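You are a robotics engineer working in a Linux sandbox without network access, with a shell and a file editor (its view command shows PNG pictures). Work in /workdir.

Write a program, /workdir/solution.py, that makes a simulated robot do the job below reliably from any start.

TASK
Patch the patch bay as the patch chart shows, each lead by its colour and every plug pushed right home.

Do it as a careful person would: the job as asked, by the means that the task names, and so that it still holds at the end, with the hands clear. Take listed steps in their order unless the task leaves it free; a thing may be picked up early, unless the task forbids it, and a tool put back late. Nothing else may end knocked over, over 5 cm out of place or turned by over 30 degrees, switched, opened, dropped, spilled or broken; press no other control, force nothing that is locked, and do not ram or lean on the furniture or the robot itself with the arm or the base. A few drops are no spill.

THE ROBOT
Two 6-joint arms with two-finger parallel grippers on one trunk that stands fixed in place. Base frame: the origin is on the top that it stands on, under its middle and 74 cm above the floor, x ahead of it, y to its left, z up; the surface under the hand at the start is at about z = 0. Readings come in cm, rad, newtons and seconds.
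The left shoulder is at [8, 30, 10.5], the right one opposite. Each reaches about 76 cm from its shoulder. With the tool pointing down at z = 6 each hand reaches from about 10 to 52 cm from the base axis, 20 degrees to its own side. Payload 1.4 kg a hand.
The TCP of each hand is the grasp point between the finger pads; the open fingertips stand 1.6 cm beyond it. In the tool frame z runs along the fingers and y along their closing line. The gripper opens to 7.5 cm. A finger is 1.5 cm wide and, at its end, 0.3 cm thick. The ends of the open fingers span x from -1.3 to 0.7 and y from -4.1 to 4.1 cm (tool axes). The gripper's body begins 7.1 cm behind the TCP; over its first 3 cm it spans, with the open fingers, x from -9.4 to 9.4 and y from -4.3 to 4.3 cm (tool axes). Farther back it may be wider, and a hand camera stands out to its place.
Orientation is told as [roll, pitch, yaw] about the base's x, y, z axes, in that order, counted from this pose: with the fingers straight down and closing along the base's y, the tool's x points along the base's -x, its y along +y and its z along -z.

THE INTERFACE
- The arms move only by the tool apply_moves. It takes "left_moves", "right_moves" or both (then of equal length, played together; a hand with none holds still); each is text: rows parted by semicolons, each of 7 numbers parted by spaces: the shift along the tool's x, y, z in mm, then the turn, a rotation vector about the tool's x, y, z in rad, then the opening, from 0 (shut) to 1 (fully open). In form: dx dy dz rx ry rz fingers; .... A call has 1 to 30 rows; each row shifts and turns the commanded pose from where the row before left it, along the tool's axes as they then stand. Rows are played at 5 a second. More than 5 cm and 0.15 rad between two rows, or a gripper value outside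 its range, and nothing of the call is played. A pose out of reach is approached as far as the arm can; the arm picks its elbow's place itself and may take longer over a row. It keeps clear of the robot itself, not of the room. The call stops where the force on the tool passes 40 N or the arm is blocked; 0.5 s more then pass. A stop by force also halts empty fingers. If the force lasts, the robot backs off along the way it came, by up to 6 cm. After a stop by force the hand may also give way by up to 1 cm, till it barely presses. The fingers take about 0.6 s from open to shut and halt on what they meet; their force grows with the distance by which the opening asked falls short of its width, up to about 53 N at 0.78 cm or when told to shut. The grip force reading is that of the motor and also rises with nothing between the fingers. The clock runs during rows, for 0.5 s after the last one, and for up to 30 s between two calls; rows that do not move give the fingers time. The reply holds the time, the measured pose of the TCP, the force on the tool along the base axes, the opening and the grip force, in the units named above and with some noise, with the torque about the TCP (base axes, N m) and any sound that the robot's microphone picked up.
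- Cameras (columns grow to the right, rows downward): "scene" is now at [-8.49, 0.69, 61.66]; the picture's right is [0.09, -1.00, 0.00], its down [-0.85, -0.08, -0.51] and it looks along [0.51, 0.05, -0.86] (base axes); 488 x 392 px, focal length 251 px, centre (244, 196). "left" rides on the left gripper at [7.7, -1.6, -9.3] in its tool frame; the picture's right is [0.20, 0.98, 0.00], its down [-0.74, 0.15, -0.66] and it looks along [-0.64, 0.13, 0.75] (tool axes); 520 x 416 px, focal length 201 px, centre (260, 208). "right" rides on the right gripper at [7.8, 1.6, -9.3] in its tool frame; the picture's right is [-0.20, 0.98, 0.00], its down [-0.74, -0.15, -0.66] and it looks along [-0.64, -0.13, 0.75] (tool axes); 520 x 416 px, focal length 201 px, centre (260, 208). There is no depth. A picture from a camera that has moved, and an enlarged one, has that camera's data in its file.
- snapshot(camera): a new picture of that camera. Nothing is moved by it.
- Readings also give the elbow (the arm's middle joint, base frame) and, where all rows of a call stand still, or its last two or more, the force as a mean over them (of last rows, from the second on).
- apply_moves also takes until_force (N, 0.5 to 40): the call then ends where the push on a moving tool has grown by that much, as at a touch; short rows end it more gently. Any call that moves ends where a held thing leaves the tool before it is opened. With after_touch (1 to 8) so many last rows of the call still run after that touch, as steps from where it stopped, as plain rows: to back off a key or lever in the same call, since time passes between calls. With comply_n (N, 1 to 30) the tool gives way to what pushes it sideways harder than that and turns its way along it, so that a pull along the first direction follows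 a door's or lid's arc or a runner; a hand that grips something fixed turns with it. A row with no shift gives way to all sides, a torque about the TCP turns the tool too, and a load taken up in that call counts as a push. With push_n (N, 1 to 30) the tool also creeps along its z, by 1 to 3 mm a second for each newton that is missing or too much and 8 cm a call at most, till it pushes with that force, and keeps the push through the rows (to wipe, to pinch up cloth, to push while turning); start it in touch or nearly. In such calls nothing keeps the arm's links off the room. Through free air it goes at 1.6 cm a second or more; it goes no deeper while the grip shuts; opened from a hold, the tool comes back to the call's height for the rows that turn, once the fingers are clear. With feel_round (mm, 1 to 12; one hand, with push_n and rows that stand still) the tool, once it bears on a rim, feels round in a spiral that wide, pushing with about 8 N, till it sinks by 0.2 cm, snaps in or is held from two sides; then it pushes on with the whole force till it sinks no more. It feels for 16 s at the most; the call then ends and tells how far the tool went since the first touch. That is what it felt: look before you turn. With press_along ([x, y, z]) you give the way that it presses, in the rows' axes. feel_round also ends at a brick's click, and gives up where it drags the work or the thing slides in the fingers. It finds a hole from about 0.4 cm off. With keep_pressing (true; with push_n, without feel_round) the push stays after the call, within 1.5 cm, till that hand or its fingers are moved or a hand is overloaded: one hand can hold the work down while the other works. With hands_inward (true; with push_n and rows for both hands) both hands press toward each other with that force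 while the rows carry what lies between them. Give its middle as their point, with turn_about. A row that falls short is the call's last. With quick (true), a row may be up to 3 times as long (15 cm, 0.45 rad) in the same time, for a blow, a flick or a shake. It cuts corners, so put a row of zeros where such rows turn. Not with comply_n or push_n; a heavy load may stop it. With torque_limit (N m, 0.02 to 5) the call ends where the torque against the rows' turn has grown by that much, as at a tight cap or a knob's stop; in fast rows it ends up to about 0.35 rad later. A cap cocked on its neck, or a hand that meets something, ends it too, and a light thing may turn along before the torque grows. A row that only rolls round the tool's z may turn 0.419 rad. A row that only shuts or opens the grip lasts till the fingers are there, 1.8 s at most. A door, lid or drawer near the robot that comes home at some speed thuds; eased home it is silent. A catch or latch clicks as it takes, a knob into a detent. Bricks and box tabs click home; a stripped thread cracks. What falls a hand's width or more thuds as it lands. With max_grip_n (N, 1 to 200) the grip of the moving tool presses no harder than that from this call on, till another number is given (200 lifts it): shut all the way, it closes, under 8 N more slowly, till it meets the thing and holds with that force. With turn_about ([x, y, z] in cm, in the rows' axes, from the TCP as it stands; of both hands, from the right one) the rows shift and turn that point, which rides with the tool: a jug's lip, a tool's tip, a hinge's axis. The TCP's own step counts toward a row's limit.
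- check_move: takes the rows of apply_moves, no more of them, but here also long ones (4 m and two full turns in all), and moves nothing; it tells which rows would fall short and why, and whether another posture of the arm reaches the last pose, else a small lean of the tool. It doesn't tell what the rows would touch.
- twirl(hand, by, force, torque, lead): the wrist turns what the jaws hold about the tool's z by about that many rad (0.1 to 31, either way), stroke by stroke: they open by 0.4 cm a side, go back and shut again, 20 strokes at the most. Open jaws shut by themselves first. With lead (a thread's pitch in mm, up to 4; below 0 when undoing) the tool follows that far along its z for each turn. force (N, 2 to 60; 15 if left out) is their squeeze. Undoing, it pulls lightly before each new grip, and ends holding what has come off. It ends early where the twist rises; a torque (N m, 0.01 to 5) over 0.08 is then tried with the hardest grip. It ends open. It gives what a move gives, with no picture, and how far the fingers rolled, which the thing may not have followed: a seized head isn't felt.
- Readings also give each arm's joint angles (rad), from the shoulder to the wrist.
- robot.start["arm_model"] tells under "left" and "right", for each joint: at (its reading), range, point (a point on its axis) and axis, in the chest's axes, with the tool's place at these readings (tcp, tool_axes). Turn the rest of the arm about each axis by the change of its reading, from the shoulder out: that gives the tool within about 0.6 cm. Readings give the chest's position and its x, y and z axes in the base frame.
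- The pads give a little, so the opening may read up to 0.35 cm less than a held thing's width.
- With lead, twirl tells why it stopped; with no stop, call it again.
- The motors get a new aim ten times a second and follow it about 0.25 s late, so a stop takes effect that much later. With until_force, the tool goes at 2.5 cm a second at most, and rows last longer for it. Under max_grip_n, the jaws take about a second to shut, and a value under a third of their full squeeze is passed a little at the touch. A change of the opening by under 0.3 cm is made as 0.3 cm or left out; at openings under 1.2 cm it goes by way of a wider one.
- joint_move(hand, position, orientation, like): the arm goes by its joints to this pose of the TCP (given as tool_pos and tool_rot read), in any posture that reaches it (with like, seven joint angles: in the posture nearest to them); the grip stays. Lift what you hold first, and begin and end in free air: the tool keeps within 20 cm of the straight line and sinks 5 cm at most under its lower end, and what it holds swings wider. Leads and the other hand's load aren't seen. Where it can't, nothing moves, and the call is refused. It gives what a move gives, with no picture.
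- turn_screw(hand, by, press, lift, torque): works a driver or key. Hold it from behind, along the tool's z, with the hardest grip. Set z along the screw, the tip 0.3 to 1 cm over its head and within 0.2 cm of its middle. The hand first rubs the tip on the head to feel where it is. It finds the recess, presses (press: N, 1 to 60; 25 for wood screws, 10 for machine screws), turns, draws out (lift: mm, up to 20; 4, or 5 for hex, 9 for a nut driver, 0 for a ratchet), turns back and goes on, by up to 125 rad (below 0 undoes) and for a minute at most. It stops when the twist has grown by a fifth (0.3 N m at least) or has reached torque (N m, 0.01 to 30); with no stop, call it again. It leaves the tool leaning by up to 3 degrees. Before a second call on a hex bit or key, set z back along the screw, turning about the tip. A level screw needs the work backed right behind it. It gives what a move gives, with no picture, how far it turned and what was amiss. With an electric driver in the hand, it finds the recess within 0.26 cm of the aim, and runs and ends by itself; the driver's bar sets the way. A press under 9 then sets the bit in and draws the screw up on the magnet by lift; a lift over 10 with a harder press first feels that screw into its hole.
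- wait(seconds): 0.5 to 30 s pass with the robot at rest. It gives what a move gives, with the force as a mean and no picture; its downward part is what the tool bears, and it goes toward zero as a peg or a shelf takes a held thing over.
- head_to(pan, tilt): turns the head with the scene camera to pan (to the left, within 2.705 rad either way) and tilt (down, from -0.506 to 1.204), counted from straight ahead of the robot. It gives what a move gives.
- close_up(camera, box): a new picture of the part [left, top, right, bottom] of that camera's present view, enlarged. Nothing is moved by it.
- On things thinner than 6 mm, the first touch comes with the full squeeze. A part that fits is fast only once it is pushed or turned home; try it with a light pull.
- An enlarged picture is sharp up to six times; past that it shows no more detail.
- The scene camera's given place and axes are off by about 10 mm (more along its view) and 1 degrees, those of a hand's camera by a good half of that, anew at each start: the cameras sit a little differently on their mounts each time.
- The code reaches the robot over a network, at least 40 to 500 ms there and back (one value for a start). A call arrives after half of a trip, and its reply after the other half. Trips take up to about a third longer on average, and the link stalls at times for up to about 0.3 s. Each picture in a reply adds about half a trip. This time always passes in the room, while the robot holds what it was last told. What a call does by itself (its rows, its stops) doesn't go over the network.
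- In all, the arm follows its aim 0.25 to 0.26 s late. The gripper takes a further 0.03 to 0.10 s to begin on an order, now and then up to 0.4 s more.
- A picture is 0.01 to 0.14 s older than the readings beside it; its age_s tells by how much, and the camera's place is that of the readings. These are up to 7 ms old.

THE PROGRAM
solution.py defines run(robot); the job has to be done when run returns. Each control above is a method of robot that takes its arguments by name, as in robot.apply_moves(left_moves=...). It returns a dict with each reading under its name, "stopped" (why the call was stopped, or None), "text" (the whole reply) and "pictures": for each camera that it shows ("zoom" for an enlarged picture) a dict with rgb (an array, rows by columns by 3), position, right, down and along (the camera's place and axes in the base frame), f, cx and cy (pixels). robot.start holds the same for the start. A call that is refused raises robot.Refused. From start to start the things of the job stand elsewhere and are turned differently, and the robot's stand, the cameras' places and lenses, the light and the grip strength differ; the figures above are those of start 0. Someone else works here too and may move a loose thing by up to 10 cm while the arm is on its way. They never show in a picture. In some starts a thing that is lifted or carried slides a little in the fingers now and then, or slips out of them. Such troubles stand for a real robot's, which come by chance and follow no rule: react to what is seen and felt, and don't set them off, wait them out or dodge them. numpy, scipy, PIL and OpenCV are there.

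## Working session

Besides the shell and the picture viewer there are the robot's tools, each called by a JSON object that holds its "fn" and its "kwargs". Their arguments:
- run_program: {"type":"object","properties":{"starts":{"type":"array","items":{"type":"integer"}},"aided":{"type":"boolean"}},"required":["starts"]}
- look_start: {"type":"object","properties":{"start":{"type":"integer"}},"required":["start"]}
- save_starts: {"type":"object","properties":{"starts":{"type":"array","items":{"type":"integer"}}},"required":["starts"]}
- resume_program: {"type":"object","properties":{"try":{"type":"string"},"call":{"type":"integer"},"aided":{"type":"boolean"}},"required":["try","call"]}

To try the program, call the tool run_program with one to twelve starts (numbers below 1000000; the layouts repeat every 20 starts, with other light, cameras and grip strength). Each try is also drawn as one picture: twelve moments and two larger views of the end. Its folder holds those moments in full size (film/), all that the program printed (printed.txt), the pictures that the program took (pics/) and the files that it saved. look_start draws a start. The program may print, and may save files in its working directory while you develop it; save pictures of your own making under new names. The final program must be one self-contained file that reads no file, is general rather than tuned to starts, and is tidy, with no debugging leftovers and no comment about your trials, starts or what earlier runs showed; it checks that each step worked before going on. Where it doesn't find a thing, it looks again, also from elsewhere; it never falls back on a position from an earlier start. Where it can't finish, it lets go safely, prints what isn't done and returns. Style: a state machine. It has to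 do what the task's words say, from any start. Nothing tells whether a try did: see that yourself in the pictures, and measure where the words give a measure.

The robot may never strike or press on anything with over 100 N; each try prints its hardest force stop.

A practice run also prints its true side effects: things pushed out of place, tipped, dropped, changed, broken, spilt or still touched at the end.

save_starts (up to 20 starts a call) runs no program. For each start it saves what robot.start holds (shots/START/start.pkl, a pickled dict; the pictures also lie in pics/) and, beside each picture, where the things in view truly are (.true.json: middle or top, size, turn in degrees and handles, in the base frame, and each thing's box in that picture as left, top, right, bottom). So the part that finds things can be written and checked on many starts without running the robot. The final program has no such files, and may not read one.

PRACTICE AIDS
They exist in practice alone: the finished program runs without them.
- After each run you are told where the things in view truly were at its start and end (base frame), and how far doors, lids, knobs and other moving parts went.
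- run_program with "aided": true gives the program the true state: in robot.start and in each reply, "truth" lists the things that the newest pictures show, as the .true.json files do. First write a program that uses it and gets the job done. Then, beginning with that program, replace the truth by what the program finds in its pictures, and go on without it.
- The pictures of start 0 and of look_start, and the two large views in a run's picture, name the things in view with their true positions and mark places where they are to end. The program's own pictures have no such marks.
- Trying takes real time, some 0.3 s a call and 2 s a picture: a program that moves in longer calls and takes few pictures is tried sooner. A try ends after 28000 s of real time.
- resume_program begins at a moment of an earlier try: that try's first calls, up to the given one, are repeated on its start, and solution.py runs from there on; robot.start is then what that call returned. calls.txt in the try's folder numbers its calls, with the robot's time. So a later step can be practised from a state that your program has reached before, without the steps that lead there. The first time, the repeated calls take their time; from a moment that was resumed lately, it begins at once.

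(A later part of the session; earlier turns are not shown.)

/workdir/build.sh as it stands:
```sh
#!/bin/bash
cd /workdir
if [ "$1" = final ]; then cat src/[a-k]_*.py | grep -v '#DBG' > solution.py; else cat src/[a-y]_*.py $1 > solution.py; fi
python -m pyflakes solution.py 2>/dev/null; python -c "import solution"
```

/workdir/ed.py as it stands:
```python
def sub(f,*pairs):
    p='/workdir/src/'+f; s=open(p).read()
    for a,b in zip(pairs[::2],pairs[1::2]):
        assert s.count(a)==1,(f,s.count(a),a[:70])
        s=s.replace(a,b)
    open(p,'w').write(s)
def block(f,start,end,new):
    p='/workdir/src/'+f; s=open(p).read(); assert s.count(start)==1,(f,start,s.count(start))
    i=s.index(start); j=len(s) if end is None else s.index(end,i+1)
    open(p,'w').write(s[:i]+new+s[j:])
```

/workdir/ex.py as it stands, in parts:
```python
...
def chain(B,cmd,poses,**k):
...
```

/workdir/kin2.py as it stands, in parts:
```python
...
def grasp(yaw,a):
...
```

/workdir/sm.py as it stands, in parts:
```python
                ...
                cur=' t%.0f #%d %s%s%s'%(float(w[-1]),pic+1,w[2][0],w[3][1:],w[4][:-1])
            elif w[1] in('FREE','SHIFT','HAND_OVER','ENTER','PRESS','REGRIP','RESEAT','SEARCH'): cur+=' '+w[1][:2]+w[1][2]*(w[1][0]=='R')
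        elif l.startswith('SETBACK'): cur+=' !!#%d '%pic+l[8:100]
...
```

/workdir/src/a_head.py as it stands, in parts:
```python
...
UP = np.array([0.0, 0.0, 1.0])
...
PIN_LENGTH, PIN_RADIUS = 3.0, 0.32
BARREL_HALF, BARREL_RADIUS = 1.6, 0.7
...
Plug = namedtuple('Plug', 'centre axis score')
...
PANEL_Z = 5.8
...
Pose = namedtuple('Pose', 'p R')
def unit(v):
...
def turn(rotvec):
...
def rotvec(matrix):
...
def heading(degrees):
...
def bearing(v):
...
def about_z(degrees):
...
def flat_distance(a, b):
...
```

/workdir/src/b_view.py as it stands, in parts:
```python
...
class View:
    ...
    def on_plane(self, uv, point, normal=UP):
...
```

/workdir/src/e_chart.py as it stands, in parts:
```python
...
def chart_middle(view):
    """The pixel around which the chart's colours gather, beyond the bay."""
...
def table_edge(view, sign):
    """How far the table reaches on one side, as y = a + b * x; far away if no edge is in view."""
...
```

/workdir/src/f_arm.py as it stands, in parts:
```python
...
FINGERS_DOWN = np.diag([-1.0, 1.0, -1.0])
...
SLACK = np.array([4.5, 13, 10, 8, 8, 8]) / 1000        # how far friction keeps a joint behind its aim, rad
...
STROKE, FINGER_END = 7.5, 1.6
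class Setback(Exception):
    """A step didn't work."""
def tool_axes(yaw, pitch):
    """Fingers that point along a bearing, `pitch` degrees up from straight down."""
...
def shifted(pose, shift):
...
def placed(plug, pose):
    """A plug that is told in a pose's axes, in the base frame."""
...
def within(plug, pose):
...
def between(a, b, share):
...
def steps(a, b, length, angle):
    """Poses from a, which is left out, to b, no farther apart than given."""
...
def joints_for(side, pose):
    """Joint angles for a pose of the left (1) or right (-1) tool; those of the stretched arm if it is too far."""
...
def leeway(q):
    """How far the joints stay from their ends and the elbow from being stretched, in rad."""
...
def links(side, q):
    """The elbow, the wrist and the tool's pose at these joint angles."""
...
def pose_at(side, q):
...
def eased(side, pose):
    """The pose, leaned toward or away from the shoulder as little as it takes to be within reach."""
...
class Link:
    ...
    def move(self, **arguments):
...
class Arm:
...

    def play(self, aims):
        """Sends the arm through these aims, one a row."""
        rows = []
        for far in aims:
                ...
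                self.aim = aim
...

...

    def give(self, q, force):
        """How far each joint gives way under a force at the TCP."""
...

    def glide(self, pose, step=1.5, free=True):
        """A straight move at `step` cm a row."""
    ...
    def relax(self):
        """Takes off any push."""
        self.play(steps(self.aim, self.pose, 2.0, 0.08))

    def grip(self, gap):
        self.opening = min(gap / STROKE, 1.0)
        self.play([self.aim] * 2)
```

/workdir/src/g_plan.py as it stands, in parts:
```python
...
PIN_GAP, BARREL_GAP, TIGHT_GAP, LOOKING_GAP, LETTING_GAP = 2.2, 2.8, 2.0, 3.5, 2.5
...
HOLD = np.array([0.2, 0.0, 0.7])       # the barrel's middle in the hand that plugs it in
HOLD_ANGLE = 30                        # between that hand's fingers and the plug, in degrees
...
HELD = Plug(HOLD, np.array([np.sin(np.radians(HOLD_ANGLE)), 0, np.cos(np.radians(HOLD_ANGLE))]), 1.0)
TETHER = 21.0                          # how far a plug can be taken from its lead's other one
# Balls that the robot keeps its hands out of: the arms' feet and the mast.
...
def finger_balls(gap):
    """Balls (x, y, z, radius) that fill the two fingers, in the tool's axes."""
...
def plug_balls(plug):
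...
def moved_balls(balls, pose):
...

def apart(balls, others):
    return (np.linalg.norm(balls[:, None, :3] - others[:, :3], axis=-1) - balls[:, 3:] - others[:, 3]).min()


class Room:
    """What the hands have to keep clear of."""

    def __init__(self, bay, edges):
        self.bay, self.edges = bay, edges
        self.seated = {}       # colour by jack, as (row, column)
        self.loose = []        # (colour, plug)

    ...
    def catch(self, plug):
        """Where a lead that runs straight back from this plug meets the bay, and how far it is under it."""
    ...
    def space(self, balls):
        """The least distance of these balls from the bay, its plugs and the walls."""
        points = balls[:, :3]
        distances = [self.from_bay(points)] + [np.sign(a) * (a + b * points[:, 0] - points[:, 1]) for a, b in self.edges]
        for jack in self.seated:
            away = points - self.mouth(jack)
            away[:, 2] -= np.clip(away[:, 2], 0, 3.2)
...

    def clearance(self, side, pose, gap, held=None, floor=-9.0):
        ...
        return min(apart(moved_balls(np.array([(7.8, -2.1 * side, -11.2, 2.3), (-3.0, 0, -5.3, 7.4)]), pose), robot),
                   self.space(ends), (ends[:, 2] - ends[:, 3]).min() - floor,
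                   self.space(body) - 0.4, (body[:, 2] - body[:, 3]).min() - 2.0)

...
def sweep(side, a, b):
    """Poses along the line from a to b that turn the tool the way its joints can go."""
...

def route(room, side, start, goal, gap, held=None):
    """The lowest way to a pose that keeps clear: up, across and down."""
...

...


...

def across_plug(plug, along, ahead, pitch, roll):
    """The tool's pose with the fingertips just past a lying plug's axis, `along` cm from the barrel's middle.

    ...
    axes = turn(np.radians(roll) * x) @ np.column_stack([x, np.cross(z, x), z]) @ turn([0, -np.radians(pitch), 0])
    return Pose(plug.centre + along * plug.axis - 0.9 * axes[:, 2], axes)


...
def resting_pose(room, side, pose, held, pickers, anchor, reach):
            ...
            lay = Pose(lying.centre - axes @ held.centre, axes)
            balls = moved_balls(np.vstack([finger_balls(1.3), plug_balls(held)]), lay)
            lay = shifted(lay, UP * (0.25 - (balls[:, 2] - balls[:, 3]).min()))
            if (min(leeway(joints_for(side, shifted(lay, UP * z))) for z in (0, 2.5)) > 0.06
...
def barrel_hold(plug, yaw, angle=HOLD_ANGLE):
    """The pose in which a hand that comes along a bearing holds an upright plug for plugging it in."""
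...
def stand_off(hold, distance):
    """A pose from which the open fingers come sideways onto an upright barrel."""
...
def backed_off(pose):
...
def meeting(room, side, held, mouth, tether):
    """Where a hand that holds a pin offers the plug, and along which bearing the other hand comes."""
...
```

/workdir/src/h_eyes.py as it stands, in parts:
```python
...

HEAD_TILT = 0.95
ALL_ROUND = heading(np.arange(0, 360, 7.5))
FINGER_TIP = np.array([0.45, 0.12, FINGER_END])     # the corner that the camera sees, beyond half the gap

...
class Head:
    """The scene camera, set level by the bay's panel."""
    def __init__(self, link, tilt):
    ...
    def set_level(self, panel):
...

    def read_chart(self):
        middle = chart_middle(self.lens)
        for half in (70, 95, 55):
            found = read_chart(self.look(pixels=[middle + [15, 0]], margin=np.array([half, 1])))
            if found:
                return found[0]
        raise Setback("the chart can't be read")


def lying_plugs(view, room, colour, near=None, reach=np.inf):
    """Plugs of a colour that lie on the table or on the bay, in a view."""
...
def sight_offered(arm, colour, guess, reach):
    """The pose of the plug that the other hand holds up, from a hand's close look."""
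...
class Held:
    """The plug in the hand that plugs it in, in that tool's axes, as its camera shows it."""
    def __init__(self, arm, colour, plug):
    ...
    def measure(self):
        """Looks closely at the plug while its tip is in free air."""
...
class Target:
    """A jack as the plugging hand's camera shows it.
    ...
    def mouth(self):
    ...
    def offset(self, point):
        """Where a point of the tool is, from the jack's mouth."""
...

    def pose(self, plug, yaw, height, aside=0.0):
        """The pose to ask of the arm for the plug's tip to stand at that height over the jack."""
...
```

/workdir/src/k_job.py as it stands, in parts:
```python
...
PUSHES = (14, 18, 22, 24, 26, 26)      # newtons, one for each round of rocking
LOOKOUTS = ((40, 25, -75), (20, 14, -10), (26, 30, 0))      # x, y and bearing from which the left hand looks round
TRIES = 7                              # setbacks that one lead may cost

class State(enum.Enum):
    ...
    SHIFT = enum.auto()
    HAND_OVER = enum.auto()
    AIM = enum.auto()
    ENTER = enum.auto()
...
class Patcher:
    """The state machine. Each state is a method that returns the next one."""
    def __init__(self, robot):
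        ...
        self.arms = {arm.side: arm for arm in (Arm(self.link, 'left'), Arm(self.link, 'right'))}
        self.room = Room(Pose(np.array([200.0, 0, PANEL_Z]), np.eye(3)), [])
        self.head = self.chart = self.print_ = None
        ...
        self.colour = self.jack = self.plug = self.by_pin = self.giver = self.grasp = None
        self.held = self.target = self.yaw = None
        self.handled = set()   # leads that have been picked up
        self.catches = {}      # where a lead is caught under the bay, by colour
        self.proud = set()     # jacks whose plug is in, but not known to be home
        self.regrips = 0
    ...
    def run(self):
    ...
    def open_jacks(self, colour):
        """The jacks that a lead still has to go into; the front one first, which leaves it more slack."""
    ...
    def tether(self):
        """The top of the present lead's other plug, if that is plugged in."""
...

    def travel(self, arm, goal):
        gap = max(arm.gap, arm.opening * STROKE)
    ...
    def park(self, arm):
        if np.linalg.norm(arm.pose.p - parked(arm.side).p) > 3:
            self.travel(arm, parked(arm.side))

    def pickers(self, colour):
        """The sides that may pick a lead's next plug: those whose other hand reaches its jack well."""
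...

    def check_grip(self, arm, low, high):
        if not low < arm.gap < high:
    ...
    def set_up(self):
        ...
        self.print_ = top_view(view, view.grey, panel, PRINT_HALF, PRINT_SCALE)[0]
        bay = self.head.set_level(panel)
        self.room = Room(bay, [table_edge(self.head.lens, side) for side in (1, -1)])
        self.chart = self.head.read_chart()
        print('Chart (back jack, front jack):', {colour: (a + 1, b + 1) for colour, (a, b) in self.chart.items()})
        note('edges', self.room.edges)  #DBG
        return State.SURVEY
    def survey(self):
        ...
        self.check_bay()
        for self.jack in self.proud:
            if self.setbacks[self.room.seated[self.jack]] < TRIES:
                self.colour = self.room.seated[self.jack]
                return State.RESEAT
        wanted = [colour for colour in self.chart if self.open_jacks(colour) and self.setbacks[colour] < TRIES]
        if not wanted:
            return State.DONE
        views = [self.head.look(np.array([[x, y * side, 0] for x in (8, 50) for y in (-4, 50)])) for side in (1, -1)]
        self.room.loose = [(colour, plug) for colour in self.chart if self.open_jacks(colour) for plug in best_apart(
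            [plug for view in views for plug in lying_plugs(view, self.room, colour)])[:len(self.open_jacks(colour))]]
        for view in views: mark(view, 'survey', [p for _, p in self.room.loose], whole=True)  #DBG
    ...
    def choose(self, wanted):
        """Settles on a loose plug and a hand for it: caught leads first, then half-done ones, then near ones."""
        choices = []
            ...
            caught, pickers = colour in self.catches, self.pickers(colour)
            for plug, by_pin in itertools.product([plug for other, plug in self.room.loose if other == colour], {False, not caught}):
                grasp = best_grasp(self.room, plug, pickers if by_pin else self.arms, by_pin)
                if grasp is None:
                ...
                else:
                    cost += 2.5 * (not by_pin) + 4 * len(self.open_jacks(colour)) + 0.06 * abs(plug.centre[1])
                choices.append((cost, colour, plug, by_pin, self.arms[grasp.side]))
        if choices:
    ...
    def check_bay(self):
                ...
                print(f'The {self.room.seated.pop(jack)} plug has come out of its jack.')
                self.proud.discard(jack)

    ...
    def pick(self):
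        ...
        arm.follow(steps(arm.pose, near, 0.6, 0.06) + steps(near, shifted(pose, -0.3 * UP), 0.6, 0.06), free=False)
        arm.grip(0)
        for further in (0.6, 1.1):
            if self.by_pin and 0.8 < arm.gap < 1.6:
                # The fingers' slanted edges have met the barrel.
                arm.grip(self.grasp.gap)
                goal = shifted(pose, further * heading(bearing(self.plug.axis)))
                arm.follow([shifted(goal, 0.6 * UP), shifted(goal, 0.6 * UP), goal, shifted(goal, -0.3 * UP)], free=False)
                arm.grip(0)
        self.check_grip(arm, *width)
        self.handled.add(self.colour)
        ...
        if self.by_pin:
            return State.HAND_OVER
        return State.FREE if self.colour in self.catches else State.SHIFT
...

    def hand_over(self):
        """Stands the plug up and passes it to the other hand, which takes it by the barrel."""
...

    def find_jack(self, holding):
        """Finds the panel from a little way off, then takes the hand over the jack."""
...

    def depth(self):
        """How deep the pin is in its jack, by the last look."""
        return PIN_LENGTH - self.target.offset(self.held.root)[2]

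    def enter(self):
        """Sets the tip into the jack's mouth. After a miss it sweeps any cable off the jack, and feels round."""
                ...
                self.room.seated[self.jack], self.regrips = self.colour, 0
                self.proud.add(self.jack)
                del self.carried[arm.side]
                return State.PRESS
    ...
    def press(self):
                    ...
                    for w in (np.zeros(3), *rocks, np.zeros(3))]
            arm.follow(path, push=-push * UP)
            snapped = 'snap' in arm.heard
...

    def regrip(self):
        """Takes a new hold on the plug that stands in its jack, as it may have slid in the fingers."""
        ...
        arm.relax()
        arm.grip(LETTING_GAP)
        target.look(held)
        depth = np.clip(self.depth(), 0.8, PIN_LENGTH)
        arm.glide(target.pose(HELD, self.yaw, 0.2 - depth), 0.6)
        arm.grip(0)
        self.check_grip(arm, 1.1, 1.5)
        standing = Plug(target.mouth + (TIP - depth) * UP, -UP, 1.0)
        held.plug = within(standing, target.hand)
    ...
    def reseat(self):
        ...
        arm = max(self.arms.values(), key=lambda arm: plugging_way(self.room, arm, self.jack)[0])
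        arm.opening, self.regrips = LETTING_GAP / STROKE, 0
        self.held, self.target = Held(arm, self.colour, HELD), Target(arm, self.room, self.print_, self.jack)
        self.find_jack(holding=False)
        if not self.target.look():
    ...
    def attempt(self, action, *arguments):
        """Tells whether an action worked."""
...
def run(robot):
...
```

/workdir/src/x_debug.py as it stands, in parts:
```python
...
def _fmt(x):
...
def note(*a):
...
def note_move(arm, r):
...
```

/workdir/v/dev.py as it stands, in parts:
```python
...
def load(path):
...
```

```bash
cd /workdir; python3 - <<'E'
from ed import *
# ---- arm
block('f_arm.py','    def play(self, aims):','    def give(self','''    def rows(self, aims):
        """The text that takes the commanded pose through these aims."""
        rows = ([*10 * (b.p - a.p) @ a.R, *rotvec(a.R.T @ b.R), self.opening] for a, b in zip([self.aim, *aims], aims))
        return {f'{self.hand}_moves': ';'.join(' '.join(f'{x:.5f}' for x in row) for row in rows)}

    def reaches(self, poses):
        """Whether the robot lets the tool go through these poses."""
        some = poses[::-1][::-(-len(poses) // 30)][::-1]
        return 'every row is in reach' in self.link.robot.check_move(**self.rows(some))['text']

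    def play(self, aims, free=True):
        """Sends the arm through these aims, one a row. Unless the way should be free, a stop by force just ends it."""
        aims = [aim for a, b in zip([self.aim, *aims], aims) for aim in steps(a, b, 4.8, 0.145)]
        self.heard = ''
        for first in range(0, len(aims), 30):
            reply = self.link.move(**self.rows(aims[first:first + 30]))
            self.aim = aims[first:first + 30][-1]
            self.heard += reply['text']
            note_move(self, reply)  #DBG
            if reply['stopped'] or 'out of reach' in reply['text']:
                self.aim = self.pose
                if not free and 'force' in (reply['stopped'] or ''):
                    return
                raise Setback(f"the {self.hand} arm didn't get there: {reply['stopped'] or 'out of reach'}")

    def follow(self, poses, free=True, push=None):
        """Takes the tool through these poses. `push` is a force for it to bear on what it meets."""
        q = joints_for(self.side, self.pose)
        path = np.array([q] + [joints_for(self.side, pose) for pose in poses])
        aims = []
        for k in range(1, len(path)):
            lead = SLACK * np.tanh((path[min(k + 2, len(path) - 1)] - path[max(k - 3, 0)]) / 0.002)
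            if push is not None:
                lead = self.give(path[k], push)
            aims.append(pose_at(self.side, path[k] + lead))
        self.play(aims + aims[-1:], free)
        if free:
            q = joints_for(self.side, self.pose)
            lag = np.clip(joints_for(self.side, self.aim) - q, -1.3 * SLACK, 1.3 * SLACK)
            self.aim = links(self.side, q + lag)[2]

''')
sub('f_arm.py','self.play(steps(self.aim, self.pose, 2.0, 0.08))','self.play(steps(self.aim, self.pose, 2.0, 0.08), free=False)',
 'self.play([self.aim] * 2)','self.play([self.aim] * 2, free=False)')
# ---- plan
block('g_plan.py','def route(','def across_plug(','''def routes(room, side, start, goal, gap, held=None):
    """Ways to a pose that go up, across and down: the clear ones from the lowest up, then the nearly clear ones."""
    def clearance(pose):
        return room.clearance(side, pose, gap, held, floor=1.0)

    wanted, tight = min(1.5, clearance(start) - 0.2, clearance(goal) - 0.2), []
    for level in (0, 7, 9, 11, 13, 15.5, 18, 21, 25):
        if 0 < level < min(start.p[2], goal.p[2]):
            continue
        up, down = (eased(side, shifted(pose, UP * (level - pose.p[2]))) if level > pose.p[2] else pose
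                    for pose in (start, goal))
        across = sweep(side, up, down)
        poses = sweep(side, start, up) * (up is not start) + across + sweep(side, down, goal) * (down is not goal)
        least = min(clearance(pose) for pose in poses)
        if least >= wanted and clearance(across[len(across) // 2]) >= min(1.5, wanted + 1):
            yield poses
        else:
            tight.append((0.02 * level - least, poses))
    yield from (poses for _, poses in sorted(tight, key=lambda way: way[0]))


def parked(side):
    """Where an arm is out of the scene camera's way. Its elbow then stands out behind, so it mustn't swing."""
    return Pose(np.array([26.0, 30.0 * side, 32.0]), tool_axes(0, 65))


def ready(side):
    """Where an arm goes into and out of its parked pose."""
    return Pose(np.array([29.0, 28.0 * side, 20.0]), tool_axes(0, 20))


''')
sub('g_plan.py','''    return Pose(plug.centre + along * plug.axis - 0.9 * axes[:, 2], axes)
''','''    pose = Pose(plug.centre + along * plug.axis - 0.9 * axes[:, 2], axes)
    floor = PANEL_Z * (plug.centre[2] > PANEL_Z)
    return shifted(pose, UP * max(floor - 0.1 - lowest(moved_balls(finger_balls(0.6), pose)), 0))
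''','''def apart(balls, others):''','''def lowest(balls):
    return (balls[:, 2] - balls[:, 3]).min()


def apart(balls, others):''',
'''self.space(ends), (ends[:, 2] - ends[:, 3]).min() - floor,
                   self.space(body) - 0.4, (body[:, 2] - body[:, 3]).min() - 2.0)''',
'''self.space(ends), lowest(ends) - floor, self.space(body) - 0.4, lowest(body) - 2.0)''',
'''            balls = moved_balls(np.vstack([finger_balls(1.3), plug_balls(held)]), lay)
            lay = shifted(lay, UP * (0.25 - (balls[:, 2] - balls[:, 3]).min()))''',
'''            lay = shifted(lay, UP * (0.25 - lowest(moved_balls(np.vstack([finger_balls(1.3), plug_balls(held)]), lay))))''',
'''    def __init__(self, bay, edges):
        self.bay, self.edges = bay, edges
''','''    def __init__(self):
        self.bay = self.board = Pose(np.array([200.0, 0, 0]), np.eye(3))
        self.edges = []        # of the table, where the walls are
''','''"""The least distance of these balls from the bay, its plugs and the walls."""''',
'''"""The least distance of these balls from the bay, its plugs, the chart's board and the walls."""''',
'''        for jack in self.seated:
            away''','''        behind, along, _ = ((points - self.board.p) @ self.board.R).T
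        distances.append(np.maximum(-behind, np.abs(along) - BOARD_HALF))
        for jack in self.seated:
            away''',
'''TETHER = 21.0 ''','''BOARD_HALF = 19.5                      # half the width of the chart's board
TETHER = 21.0 ''')
sub('h_eyes.py','''    def read_chart(self):
        middle = chart_middle(self.lens)
        for half in (70, 95, 55):
            found = read_chart(self.look(pixels=[middle + [15, 0]], margin=np.array([half, 1])))
            if found:
                return found[0]
''','''    def read_chart(self):
        """The chart, and the pose of its board, which leans back."""
        middle = chart_middle(self.lens)
        for half in (70, 95, 55):
            view = self.look(pixels=[middle + [15, 0]], margin=np.array([half, 1]))
            found = read_chart(view)
            if found:
                dots = view.on_plane(found[1][1], DOTS_Z * UP)
                return found[0], Pose(dots.mean(axis=0), about_z(bearing(dots[0] - dots[-1]) - 90) @ turn([0, BOARD_LEAN, 0]))
''','''HEAD_TILT = 0.95
''','''HEAD_TILT = 0.95
DOTS_Z, BOARD_LEAN = 13.5, 0.45                     # the height of the chart's lower dots, and its board's lean in rad
''','''    def pose(self, plug, yaw, height, aside=0.0):''','''    def depth(self, plug):
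        """How deep a held plug is in the jack, by where the camera's line to the barrel's rim passes over it."""
        eye = self.offset(self.arm.lens.eye + self.arm.mount)
        rim = self.offset(plug.centre + BARREL_HALF * plug.axis) + BARREL_RADIUS * heading(bearing(eye))
        return PIN_LENGTH - eye[2] + (eye[2] - rim[2]) * (np.hypot(*eye[:2]) - BARREL_RADIUS) / flat_distance(rim, eye)

    def pose(self, plug, yaw, height, aside=0.0):''')
# ---- job
sub('k_job.py',"self.room = Room(Pose(np.array([200.0, 0, PANEL_Z]), np.eye(3)), [])","self.room = Room()",
'''        bay = self.head.set_level(panel)
        self.room = Room(bay, [table_edge(self.head.lens, side) for side in (1, -1)])
        self.chart = self.head.read_chart()
''','''        self.room.bay = self.head.set_level(panel)
        self.room.edges = [table_edge(self.head.lens, side) for side in (1, -1)]
        self.chart, self.room.board = self.head.read_chart()
''',"note('edges', self.room.edges)","note('edges', self.room.edges, 'board', self.room.board.p, self.room.board.R[:, 0])",
'''    HAND_OVER = enum.auto()
''','''    OFFER = enum.auto()
    TAKE = enum.auto()
''','''            return State.HAND_OVER''','''            return State.OFFER''',
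"self.proud = set()     # jacks whose plug is in, but not known to be home","self.proud = {}        # jacks whose plug is in but not known to be home, and how often it was tried again",
"self.proud.discard(jack)","self.proud.pop(jack, None)",
"self.held = self.target = self.yaw = None","self.held = self.target = self.yaw = self.snapped = None",
'''        for self.jack in self.proud:
            if self.setbacks[self.room.seated[self.jack]] < TRIES:
                self.colour = self.room.seated[self.jack]
                return State.RESEAT
        wanted = [colour for colour in self.chart if self.open_jacks(colour) and self.setbacks[colour] < TRIES]
''','''        wanted = [colour for colour in self.chart if self.open_jacks(colour) and self.setbacks[colour] < TRIES]
        for self.jack, tries in self.proud.items():
            if tries < (1 if wanted else 4):
                self.colour = self.room.seated[self.jack]
                return State.RESEAT
''',
'''            for plug, by_pin in itertools.product([plug for other, plug in self.room.loose if other == colour], {False, not caught}):
''','''            plugs = [plug for other, plug in self.room.loose if other == colour]
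            for plug, by_pin in itertools.product(plugs, {False, not caught}):
''',
'''                    cost += 2.5 * (not by_pin) + 4 * len(self.open_jacks(colour)) + 0.06 * abs(plug.centre[1])
''','''                    middle = np.mean([other.centre for other in plugs], axis=0)
                    # The lead's bend turns with the plug. Its other end has to come round in front of the bay.
                    swings_back = grasp.side * (middle - plug.centre) @ np.cross(plug.axis, UP) > 0
                    cost += (3 if not by_pin else 2 * swings_back) + 0.08 * abs(middle[1])
                    cost += 6 * len(self.open_jacks(colour)) - 3 * (colour in self.handled)
''','''caught leads first, then half-done ones, then near ones."""''','''caught leads first, then begun ones, then near ones."""''')
block('k_job.py','    def travel(self, arm, goal):','    def pickers(','''    def is_parked(self, arm):
        return np.linalg.norm(arm.pose.p - parked(arm.side).p) < 3

    def travel(self, arm, goal, then=()):
        """Takes a hand to a pose by the best way that the robot allows."""
        start = ready(arm.side) if self.is_parked(arm) else arm.pose
        first = steps(arm.pose, start, 3.0, 0.13) * self.is_parked(arm)
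        ways = routes(self.room, arm.side, start, goal, max(arm.gap, arm.opening * STROKE), self.carried.get(arm.side))
        best = next(ways)
        way = next((way for way in itertools.chain([best], ways) if arm.reaches(first + way)), best)
        arm.follow([*first, *way, *then])

    def park(self, arm):
        if not self.is_parked(arm):
            self.travel(arm, ready(arm.side), steps(ready(arm.side), parked(arm.side), 3.0, 0.13))

''')
block('k_job.py','    def hand_over(self):','    def find_jack(','''    def offer(self):
        """Trails the lead to the front, from under any other, and stands its plug up between the hands."""
        arm, held = self.giver, self.carried[self.giver.side]
        way = meeting(self.room, arm.side, held, self.room.mouth(self.jack), self.tether())
        note('meeting', way.give.p, way.yaw)  #DBG
        x, y, z = arm.pose.p
        front = eased(arm.side, Pose(np.array([min(x, way.give.p[0]), np.clip(y, -20, 20), z]), arm.pose.R))
        if (self.tether() is None and flat_distance(front.p, arm.pose.p) > 3 and leeway(joints_for(arm.side, front)) > 0.04
                and self.room.clearance(arm.side, front, arm.gap, held) > 1):
            self.travel(arm, front)
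        self.travel(arm, way.give)
        self.check_grip(arm, 0.3, 0.8)
        if np.linalg.norm(arm.pose.p - way.give.p) > 2 and self.tether() is None:
            self.catches[self.colour] = self.room.catch(self.plug)[0]
            raise Setback(f'the {self.colour} lead is caught')
        self.yaw = way.yaw
        return State.TAKE

    def close_in(self, taker, plug, yaw):
        """Brings open fingers round the offered barrel. Gives the plug in the hand's axes, or None after backing off."""
        planned = barrel_hold(plug, yaw)
        self.travel(taker, stand_off(planned, 5))
        for look, distance in enumerate((2.2, 0, 0, 0, 0)):
            plug = sight_offered(taker, self.colour, plug, 1.0 if look else 2.2)
            if plug is None:
                break
            seen = within(plug, taker.pose)
            note('offer', *seen[:2])  #DBG
            if np.all(np.abs(seen.centre - HOLD) < np.array([0.35, 0.3, 0.3]) + 0.1 * max(look - 2, 0)):
                return seen
            x, _, z = within(plug, planned).axis
            hold = barrel_hold(plug, yaw, np.clip(np.degrees(np.arctan2(x, z)), HOLD_ANGLE - 5, HOLD_ANGLE + 6))
            taker.glide(stand_off(hold, distance), 1.0)
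        taker.glide(stand_off(planned, 5), 1.5)
        return None

    def take(self):
        """The other hand takes the plug by its barrel."""
        giver, taker = self.giver, self.arms[-self.giver.side]
        taker.opening = LOOKING_GAP / STROKE
        for swing in (0, -12, 12):
            self.check_grip(giver, 0.3, 0.8)
            seen = self.close_in(taker, placed(self.carried[giver.side], giver.pose), self.yaw + swing * giver.side)
            if seen is not None:
                break
        else:
            raise Setback(f"the {taker.hand} hand doesn't get round the {self.colour} plug")
        taker.grip(0)
        self.check_grip(taker, 1.1, 1.5)
        giver.grip(LETTING_GAP)
        del self.carried[giver.side]
        self.carried[taker.side] = seen._replace(centre=seen.centre * [1, 0, 1], axis=unit(seen.axis * [1, 0, 1]))
        giver.glide(backed_off(giver.pose), 2.0)
        self.park(giver)
        self.held = Held(taker, self.colour, self.carried[taker.side])
        self.target = Target(taker, self.room, self.print_, self.jack)
        self.held.measure()
        return State.AIM

''')
block('k_job.py','    def depth(self):','    def enter(','''    def depth(self):
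        """How deep the pin is in its jack, by the last look."""
        return self.target.depth(self.held.plug)

''')
sub('k_job.py','''                self.proud.add(self.jack)
''','''                self.proud[self.jack] = 0
''')
block('k_job.py','            arm.follow(path, push=-push * UP)','    def regrip(','''            arm.follow(path, free=False, push=-push * UP)
            heard = arm.heard
            seen = target.look(held) and held.seen
            self.snapped = 'snap' in heard and self.depth() > PIN_LENGTH - 0.6
            note('press', push, 'snap' * ('snap' in heard), round(self.depth(), 2))  #DBG
            if self.snapped or seen and push > 20 and self.depth() > HOME:
                return State.RELEASE
            if push > PUSHES[0] and self.depth() < 1.4 and not self.regrips:
                arm.relax()
                self.unseat()
                self.carried[arm.side] = held.plug
                raise Setback(f'the {self.colour} plug stands beside its jack')
            if arm.gap < 0.9 or (held.plug.centre - HOLD) @ held.plug.axis < -0.6:
                break
        return State.REGRIP

''')
sub('k_job.py','''        arm.grip(0)
        self.check_grip(arm, 1.1, 1.5)
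        standing =''','''        arm.grip(0)
        if arm.gap < 0.9:
            self.unseat()
        self.check_grip(arm, 1.1, 1.5)
        if self.regrips == 2:
            # A cable that is pinched under the barrel springs away when the plug is eased out a little.
            arm.follow([shifted(arm.pose, 0.2 * k * UP) for k in range(1, 6)], free=False, push=14 * UP * (depth > 2.3))
            arm.relax()
        standing =''','''        arm.grip(LETTING_GAP)
        seen = target.look(held) and held.seen
        note('released', round(self.depth(), 2))  #DBG
        if seen and self.depth() < PIN_LENGTH - 0.35:
            return State.REGRIP
        self.proud.remove(self.jack)
''','''        arm.grip(LETTING_GAP)
        if not self.snapped and not (target.look(held) and held.seen and self.depth() > HOME):
            return State.REGRIP
        note('released', round(self.depth(), 2))  #DBG
        del self.proud[self.jack]
''','''        arm.opening, self.regrips = LETTING_GAP / STROKE, 0
''','''        arm.opening, self.regrips = LETTING_GAP / STROKE, 0
        self.proud[self.jack] += 1
''','''    def check_grip(self''','''    def unseat(self):
        del self.room.seated[self.jack], self.proud[self.jack]

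    def check_grip(self''',
'''TRIES = 7 ''','''HOME = PIN_LENGTH - 0.07               # the least depth that a plug shows when it is home
TRIES = 7 ''',
"if np.linalg.norm(arm.pose.p - parked(arm.side).p) > 3:\n                self.attempt(arm.grip","if not self.is_parked(arm):\n                self.attempt(arm.grip")
# drop the lift for now: it is tested separately
sub('k_job.py','''        if self.regrips == 2:
            # A cable that is pinched under the barrel springs away when the plug is eased out a little.
            arm.follow([shifted(arm.pose, 0.2 * k * UP) for k in range(1, 6)], free=False, push=14 * UP * (depth > 2.3))
            arm.relax()
''','')
E
sed -i "s/'HAND_OVER'/'OFFER','TAKE'/" sm.py; grep -n "route(" src/*.py v/t7.py; cat > v/t18.py <<'E'
exec(open('/workdir/v/dev.py').read())
for a in np.linspace(0,1,6):
    p=between(ready(1),parked(1),a); q=joints_for(1,p); print(q,links(1,q)[0],round(leeway(q),2))
for s in range(20):
    st=pickle.load(open('shots/%d/start.pkl'%s,'rb'))
E
python3 v/t18.py; cat > t.py <<'E'
_survey=Patcher.survey
def _s(self):
    if len(self.room.seated)>=10 and not self.proud: return _survey(self)
    if sum(self.setbacks.values())>=7 or self.link.readings['clock']>1300: return State.DONE
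    return _survey(self)
Patcher.survey=_s
print=lambda *a:None
E
./build.sh t.py; python3 -c "import solution"
```

```text
[ 0.09 -0.26  1.75  1.31  1.6   0.09] [ 1.15 30.45 35.99] 0.23
[ 0.09 -0.4   1.77  1.26  1.61  0.08] [-2.14 30.72 34.86] 0.27
[ 0.08 -0.52  1.79  1.21  1.62  0.06] [-5.04 30.88 33.43] 0.32
[ 0.07 -0.63  1.81  1.15  1.62  0.05] [-7.58 30.9  31.79] 0.39
[ 0.04 -0.74  1.83  1.08  1.61  0.02] [-9.77 30.68 30.01] 0.46
[-0.   -0.84  1.86  0.99  1.57 -0.  ] [-11.62  30.    28.17] 0.55
```

{"fn": "run_program", "kwargs": {"starts": [20,21,30,33]}}

```text
start 20: the program crashed; ended at 0 s after 0 calls; force stops 0; side effects: none; picture: runs/032_start20/film.png
truly, at the start (base frame, cm): red lead middle [45.4, 23.0, 0.3]; red plug middle [35.0, 24.9, 0.7], turned -80.0 degrees; red plug middle [35.7, 20.6, 0.7], turned -80.0 degrees; blue lead middle [33.9, 16.0, 0.3]; blue plug middle [24.6, 23.0, 0.7], turned -116.0 degrees; blue plug middle [22.7, 19.1, 0.7], turned -116.0 degrees; yellow lead middle [27.5, -20.2, 0.3]; yellow plug middle [16.5, -16.4, 0.7], turned -98.0 degrees; yellow plug middle [15.9, -20.7, 0.7], turned -98.0 degrees; green lead middle [40.2, -30.8, 0.3]; green plug middle [29.1, -27.3, 0.7], turned -97.0 degrees; green plug middle [28.6, -31.6, 0.7], turned -97.0 degrees; white lead middle [43.0, 34.5, 0.3]; white plug middle [33.2, 40.7, 0.7], turned -111.0 degrees; white plug middle [31.6, 36.6, 0.7], turned -111.0 degrees; tailpiece middle [43.1, -39.0, 0.7], turned -90.0 degrees
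truly, at the end (base frame, cm): red lead middle [45.4, 23.0, 0.3]; red plug middle [35.0, 24.9, 0.7], turned -80.0 degrees; red plug middle [35.7, 20.6, 0.7], turned -80.0 degrees; blue lead middle [33.9, 16.0, 0.3]; blue plug middle [24.6, 23.0, 0.7], turned -116.0 degrees; blue plug middle [22.7, 19.1, 0.7], turned -116.0 degrees; yellow lead middle [27.5, -20.2, 0.3]; yellow plug middle [16.5, -16.4, 0.7], turned -98.0 degrees; yellow plug middle [15.9, -20.7, 0.7], turned -98.0 degrees; green lead middle [40.2, -30.8, 0.3]; green plug middle [29.1, -27.3, 0.7], turned -97.0 degrees; green plug middle [28.6, -31.6, 0.7], turned -97.0 degrees; white lead middle [43.0, 34.5, 0.3]; white plug middle [33.2, 40.7, 0.7], turned -111.0 degrees; white plug middle [31.6, 36.6, 0.7], turned -111.0 degrees; tailpiece middle [43.1, -39.0, 0.7], turned -90.0 degrees
Traceback (most recent call last):
  File "solution.py", line 2032, in run
    Patcher(robot).run()
    ~~~~~~~~~~~~~~~~~~^^
  File "solution.py", line 1513, in run
    state = getattr(self, state.name.lower())()
  File "solution.py", line 1596, in set_up
    self.park(arm)
    ~~~~~~~~~^^^^^
  File "solution.py", line 1561, in park
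    self.travel(arm, ready(arm.side), steps(ready(arm.side), parked(arm.side), 3.0, 0.13))
    ~~~~~~~~~~~^^^^^^^^^^^^^^^^^^^^^^^^^^^^^^^^^^^^^^^^^^^^^^^^^^^^^^^^^^^^^^^^^^^^^^^^^^^
  File "solution.py", line 1553, in travel
    first = steps(arm.pose, start, 3.0, 0.13) * self.is_parked(arm)
            ~~~~~~~~~~~~~~~~~~~~~~~~~~~~~~~~~~^~~~~~~~~~~~~~~~~~~~~
TypeError: can't multiply sequence by non-int of type 'numpy.bool'

start 21: the program crashed; ended at 0 s after 0 calls; force stops 0; side effects: none; picture: runs/032_start21/film.png
truly, at the start (base frame, cm): red lead middle [49.3, 16.9, 0.3]; red plug middle [38.4, 20.9, 0.7], turned -99.0 degrees; red plug middle [37.7, 16.5, 0.7], turned -99.0 degrees; blue lead middle [35.7, 20.7, 0.3]; blue plug middle [24.4, 23.4, 0.7], turned -92.0 degrees; blue plug middle [24.3, 19.0, 0.7], turned -92.0 degrees; yellow lead middle [44.9, -23.4, 0.3]; yellow plug middle [34.0, -21.5, 0.7], turned -69.0 degrees; yellow plug middle [35.5, -25.6, 0.7], turned -69.0 degrees; green lead middle [39.1, -36.0, 0.3]; green plug middle [28.8, -30.7, 0.7], turned -106.0 degrees; green plug middle [27.6, -34.9, 0.7], turned -106.0 degrees; white lead middle [51.6, 33.1, 0.3]; white plug middle [40.1, 34.3, 0.7], turned -85.0 degrees; white plug middle [40.5, 29.9, 0.7], turned -85.0 degrees; tailpiece middle [43.1, -44.0, 0.7], turned -90.0 degrees
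truly, at the end (base frame, cm): red lead middle [49.3, 16.9, 0.3]; red plug middle [38.4, 20.9, 0.7], turned -99.0 degrees; red plug middle [37.7, 16.5, 0.7], turned -99.0 degrees; blue lead middle [35.7, 20.7, 0.3]; blue plug middle [24.4, 23.4, 0.7], turned -92.0 degrees; blue plug middle [24.3, 19.0, 0.7], turned -92.0 degrees; yellow lead middle [44.9, -23.4, 0.3]; yellow plug middle [34.0, -21.5, 0.7], turned -69.0 degrees; yellow plug middle [35.5, -25.6, 0.7], turned -69.0 degrees; green lead middle [39.1, -36.0, 0.3]; green plug middle [28.8, -30.7, 0.7], turned -106.0 degrees; green plug middle [27.6, -34.9, 0.7], turned -106.0 degrees; white lead middle [51.6, 33.1, 0.3]; white plug middle [40.1, 34.3, 0.7], turned -85.0 degrees; white plug middle [40.5, 29.9, 0.7], turned -85.0 degrees; tailpiece middle [43.1, -44.0, 0.7], turned -90.0 degrees
Traceback (most recent call last):
  File "solution.py", line 2032, in run
    Patcher(robot).run()
    ~~~~~~~~~~~~~~~~~~^^
  File "solution.py", line 1513, in run
    state = getattr(self, state.name.lower())()
  File "solution.py", line 1596, in set_up
    self.park(arm)
    ~~~~~~~~~^^^^^
  File "solution.py", line 1561, in park
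    self.travel(arm, ready(arm.side), steps(ready(arm.side), parked(arm.side), 3.0, 0.13))
    ~~~~~~~~~~~^^^^^^^^^^^^^^^^^^^^^^^^^^^^^^^^^^^^^^^^^^^^^^^^^^^^^^^^^^^^^^^^^^^^^^^^^^^
  File "solution.py", line 1553, in travel
    first = steps(arm.pose, start, 3.0, 0.13) * self.is_parked(arm)
            ~~~~~~~~~~~~~~~~~~~~~~~~~~~~~~~~~~^~~~~~~~~~~~~~~~~~~~~
TypeError: can't multiply sequence by non-int of type 'numpy.bool'

start 30: the program crashed; ended at 0 s after 0 calls; force stops 0; side effects: none; picture: runs/032_start30/film.png
truly, at the start (base frame, cm): red lead middle [46.1, 25.8, 0.5]; red plug middle [38.9, 23.5, 0.7], turned -72.0 degrees; red plug middle [40.2, 19.3, 0.7], turned -72.0 degrees; blue lead middle [36.6, 28.6, 0.3]; blue plug middle [25.8, 32.8, 0.7], turned -100.0 degrees; blue plug middle [25.0, 28.5, 0.7], turned -100.0 degrees; yellow lead middle [51.0, -19.5, 0.3]; yellow plug middle [39.5, -17.6, 0.7], turned -89.0 degrees; yellow plug middle [39.6, -22.0, 0.7], turned -89.0 degrees; green lead middle [31.2, -25.0, 0.3]; green plug middle [21.0, -19.5, 0.7], turned -107.0 degrees; green plug middle [19.7, -23.7, 0.7], turned -107.0 degrees; white lead middle [28.4, 46.1, 0.3]; tailpiece middle [43.1, -39.0, 0.7], turned -90.0 degrees; guitar bridge middle [30.5, -39.0, 0.7], turned -90.0 degrees; pickup ring middle [42.7, -45.3, 0.5], turned -90.0 degrees
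truly, at the end (base frame, cm): red lead middle [46.1, 25.8, 0.5]; red plug middle [38.9, 23.5, 0.7], turned -72.0 degrees; red plug middle [40.2, 19.3, 0.7], turned -72.0 degrees; blue lead middle [36.6, 28.6, 0.3]; blue plug middle [25.8, 32.8, 0.7], turned -100.0 degrees; blue plug middle [25.0, 28.5, 0.7], turned -100.0 degrees; yellow lead middle [51.0, -19.5, 0.3]; yellow plug middle [39.5, -17.6, 0.7], turned -89.0 degrees; yellow plug middle [39.6, -22.0, 0.7], turned -89.0 degrees; green lead middle [31.2, -25.0, 0.3]; green plug middle [21.0, -19.5, 0.7], turned -107.0 degrees; green plug middle [19.7, -23.7, 0.7], turned -107.0 degrees; white lead middle [28.4, 46.1, 0.3]; tailpiece middle [43.1, -39.0, 0.7], turned -90.0 degrees; guitar bridge middle [30.5, -39.0, 0.7], turned -90.0 degrees; pickup ring middle [42.7, -45.3, 0.5], turned -90.0 degrees
Traceback (most recent call last):
  File "solution.py", line 2032, in run
    Patcher(robot).run()
    ~~~~~~~~~~~~~~~~~~^^
  File "solution.py", line 1513, in run
    state = getattr(self, state.name.lower())()
  File "solution.py", line 1596, in set_up
    self.park(arm)
    ~~~~~~~~~^^^^^
  File "solution.py", line 1561, in park
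    self.travel(arm, ready(arm.side), steps(ready(arm.side), parked(arm.side), 3.0, 0.13))
    ~~~~~~~~~~~^^^^^^^^^^^^^^^^^^^^^^^^^^^^^^^^^^^^^^^^^^^^^^^^^^^^^^^^^^^^^^^^^^^^^^^^^^^
  File "solution.py", line 1553, in travel
    first = steps(arm.pose, start, 3.0, 0.13) * self.is_parked(arm)
            ~~~~~~~~~~~~~~~~~~~~~~~~~~~~~~~~~~^~~~~~~~~~~~~~~~~~~~~
TypeError: can't multiply sequence by non-int of type 'numpy.bool'

start 33: the program crashed; ended at 0 s after 0 calls; force stops 0; side effects: none; picture: runs/032_start33/film.png
truly, at the start (base frame, cm): red lead middle [52.8, 15.9, 0.3]; red plug middle [43.6, 23.0, 0.7], turned -117.0 degrees; red plug middle [41.6, 19.1, 0.7], turned -117.0 degrees; blue lead middle [33.7, 28.6, 0.3]; blue plug middle [22.2, 30.2, 0.7], turned -87.0 degrees; blue plug middle [22.4, 25.8, 0.7], turned -87.0 degrees; yellow lead middle [43.3, -21.1, 0.3]; yellow plug middle [34.9, -17.9, 0.7], turned -125.0 degrees; yellow plug middle [32.4, -21.5, 0.7], turned -125.0 degrees; green lead middle [29.2, -33.6, 0.3]; green plug middle [21.0, -25.6, 0.7], turned -127.0 degrees; green plug middle [18.3, -29.1, 0.7], turned -127.0 degrees; white lead middle [34.4, 38.1, 0.3]; white plug middle [22.9, 36.7, 0.7], turned -94.0 degrees; tailpiece middle [43.1, -39.0, 0.7], turned -90.0 degrees; guitar bridge middle [30.5, -39.0, 0.7], turned -90.0 degrees
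truly, at the end (base frame, cm): red lead middle [52.8, 15.9, 0.3]; red plug middle [43.6, 23.0, 0.7], turned -117.0 degrees; red plug middle [41.6, 19.1, 0.7], turned -117.0 degrees; blue lead middle [33.7, 28.6, 0.3]; blue plug middle [22.2, 30.2, 0.7], turned -87.0 degrees; blue plug middle [22.4, 25.8, 0.7], turned -87.0 degrees; yellow lead middle [43.3, -21.1, 0.3]; yellow plug middle [34.9, -17.9, 0.7], turned -125.0 degrees; yellow plug middle [32.4, -21.5, 0.7], turned -125.0 degrees; green lead middle [29.2, -33.6, 0.3]; green plug middle [21.0, -25.6, 0.7], turned -127.0 degrees; green plug middle [18.3, -29.1, 0.7], turned -127.0 degrees; white lead middle [34.4, 38.1, 0.3]; white plug middle [22.9, 36.7, 0.7], turned -94.0 degrees; tailpiece middle [43.1, -39.0, 0.7], turned -90.0 degrees; guitar bridge middle [30.5, -39.0, 0.7], turned -90.0 degrees
Traceback (most recent call last):
  File "solution.py", line 2032, in run
    Patcher(robot).run()
    ~~~~~~~~~~~~~~~~~~^^
  File "solution.py", line 1513, in run
    state = getattr(self, state.name.lower())()
  File "solution.py", line 1596, in set_up
    self.park(arm)
    ~~~~~~~~~^^^^^
  File "solution.py", line 1561, in park
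    self.travel(arm, ready(arm.side), steps(ready(arm.side), parked(arm.side), 3.0, 0.13))
    ~~~~~~~~~~~^^^^^^^^^^^^^^^^^^^^^^^^^^^^^^^^^^^^^^^^^^^^^^^^^^^^^^^^^^^^^^^^^^^^^^^^^^^
  File "solution.py", line 1553, in travel
    first = steps(arm.pose, start, 3.0, 0.13) * self.is_parked(arm)
            ~~~~~~~~~~~~~~~~~~~~~~~~~~~~~~~~~~^~~~~~~~~~~~~~~~~~~~~
TypeError: can't multiply sequence by non-int of type 'numpy.bool'
```

```bash
cd /workdir; python3 - <<'E'
from ed import *
sub('k_job.py','''        start = ready(arm.side) if self.is_parked(arm) else arm.pose
        first = steps(arm.pose, start, 3.0, 0.13) * self.is_parked(arm)
''','''        first = steps(arm.pose, ready(arm.side), 3.0, 0.13) if self.is_parked(arm) else []
        start = first[-1] if first else arm.pose
''')
E
./build.sh t.py; cat > v/mock.py <<'E'
"""dry run of the state machine: kinematic robot, perception replaced by a toy world"""
exec(open('/workdir/v/dev.py').read())
import random
LOG=[]
note=lambda *a,**k:LOG.append(' '.join(_fmt(x) for x in a))
mark=note_move=lambda *a,**k:None
class Refused(Exception): pass
class Mock:
    Refused=Refused
    def __init__(s,n,seed,fail):
        s.start=pickle.load(open('/workdir/shots/%d/start.pkl'%n,'rb')); s.r=dict(s.start); s.r['text']=''; s.r['stopped']=None; s.rnd=random.Random(seed); s.fail=fail; s.pose={}
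        for h in('left','right'): s.pose[h]=Pose(np.array(s.r[h+'_tool_pos']),Rotation.from_euler('xyz',s.r[h+'_tool_rot']).as_matrix()@FINGERS_DOWN)
        s.J=None
    def bad(s): return s.rnd.random()<s.fail
    def apply_moves(s,**k):
        (key,text),=k.items(); h=key[:-6]; p,R=s.pose[h]; rows=np.array([[float(x) for x in r.split()] for r in text.split(';')]); assert len(rows)<=30
        for r in rows:
            assert np.linalg.norm(r[:3])<=50 and np.linalg.norm(r[3:6])<=0.15 and 0<=r[6]<=1
            p=p+R@r[:3]/10; R=R@turn(r[3:6])
        s.pose[h]=Pose(p,R); s.r=dict(s.r); s.r['clock']+=0.2*len(rows)+0.7
        s.r[h+'_tool_pos']=list(p); s.r[h+'_tool_rot']=list(Rotation.from_matrix(R@FINGERS_DOWN).as_euler('xyz'))
        J=s.J; want=rows[-1,6]*7.5
        if want>0: s.r[h+'_finger_gap']=want
        elif s.r[h+'_finger_gap']>1.7: s.r[h+'_finger_gap']=0.0 if s.bad() else 0.5 if J.giver.hand==h and J.by_pin and STATE[0]=='PICK' else 1.25
        s.r['text']='' if s.bad() else 'snap'; s.r['stopped']='the force' if s.rnd.random()<s.fail/10 else None
        return s.r
    def check_move(s,**k): return {'text':'' if s.bad() else 'every row is in reach'}
    def head_to(s,**k): return s.r
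    def joint_move(s,**k): raise Refused('no')
    def snapshot(s,camera): return {'pictures':s.start['pictures']}
    def close_up(s,camera,box): return {'pictures':{'zoom':s.start['pictures'][camera]}}
STATE=['']
def note(*a):
    if a[0]=='=====': STATE[0]=a[1]; SEEN[a[1]]+=1
    LOG.append(' '.join(_fmt(x) for x in a))
SEEN=Counter()
calibrate=lambda arm:True
def go(n,seed,fail):
    global lying_plugs,sight_lying,sight_offered,match_patches
    m=Mock(n,seed,fail); J=m.J=Patcher(m)
    T=json.load(open(glob.glob('/workdir/shots/%d/pics/*scene*.true.json'%n)[0]))['things']
    P=[(t['name'].split()[0],Plug(np.array(t['middle_cm'] if 'middle_cm' in t else t['middle'])-1.05*heading(ang(t)),heading(ang(t)),0.9)) for t in T if t['name'].endswith(' plug')]
    def lp(view,room,colour,near=None,reach=np.inf):
        L=[p for c,p in P if c==colour]
        return [] if m.bad() else L
    lying_plugs=lp
    sight_lying=lambda arm,c,g:None if m.bad() else g
    sight_offered=lambda arm,c,g,r:None if m.bad() else g
    def fb(self,print_,patches,last=None):
        return Pose(np.array([33.,0,PANEL_Z]),about_z(5)),self.lens
    Head.find_bay=fb
    Head.read_chart=lambda self:({'red':(0,2),'blue':(1,0),'yellow':(2,4),'green':(4,1),'white':(5,3)},Pose(np.array([58.,0,13.5]),turn([0,.45,0])))
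    def meas(self): self.views=[1]; self.seen=True
    Held.measure=meas
    Target.search=lambda self:not m.bad()
    def look(self,held=None):
        if held: held.seen=not m.bad()
        return not m.bad()
    Target.look=look
    J.run(); return m.r['clock']
def ang(t):
    a=[v for k,v in t.items() if 'turn' in k or 'yaw' in k][0]-90
    return a if np.cos(np.radians(a))<0 else a+180
if __name__=='__main__':
    print_=print
    for n in eval(sys.argv[1]):
        out=[]; print=lambda *a:out.append(' '.join(map(str,a))); t=time.time()
        c=go(n,n,float(sys.argv[2])); print_(n,round(c),'%.0fs'%(time.time()-t),out[-1][:150])
    print_(SEEN)
E
timeout 550 python3 v/mock.py "[0,13]" 0.08
```

```text
Traceback (most recent call last):
  File "/workdir/v/mock.py", line 68, in <module>
    c=go(n,n,float(sys.argv[2])); print_(n,round(c),'%.0fs'%(time.time()-t),out[-1][:150])
  File "/workdir/v/mock.py", line 42, in go
    P=[(t['name'].split()[0],Plug(np.array(t['middle_cm'] if 'middle_cm' in t else t['middle'])-1.05*heading(ang(t)),heading(ang(t)),0.9)) for t in T if t['name'].endswith(' plug')]
                                                                                   ~^^^^^^^^^^
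KeyError: 'middle'
```

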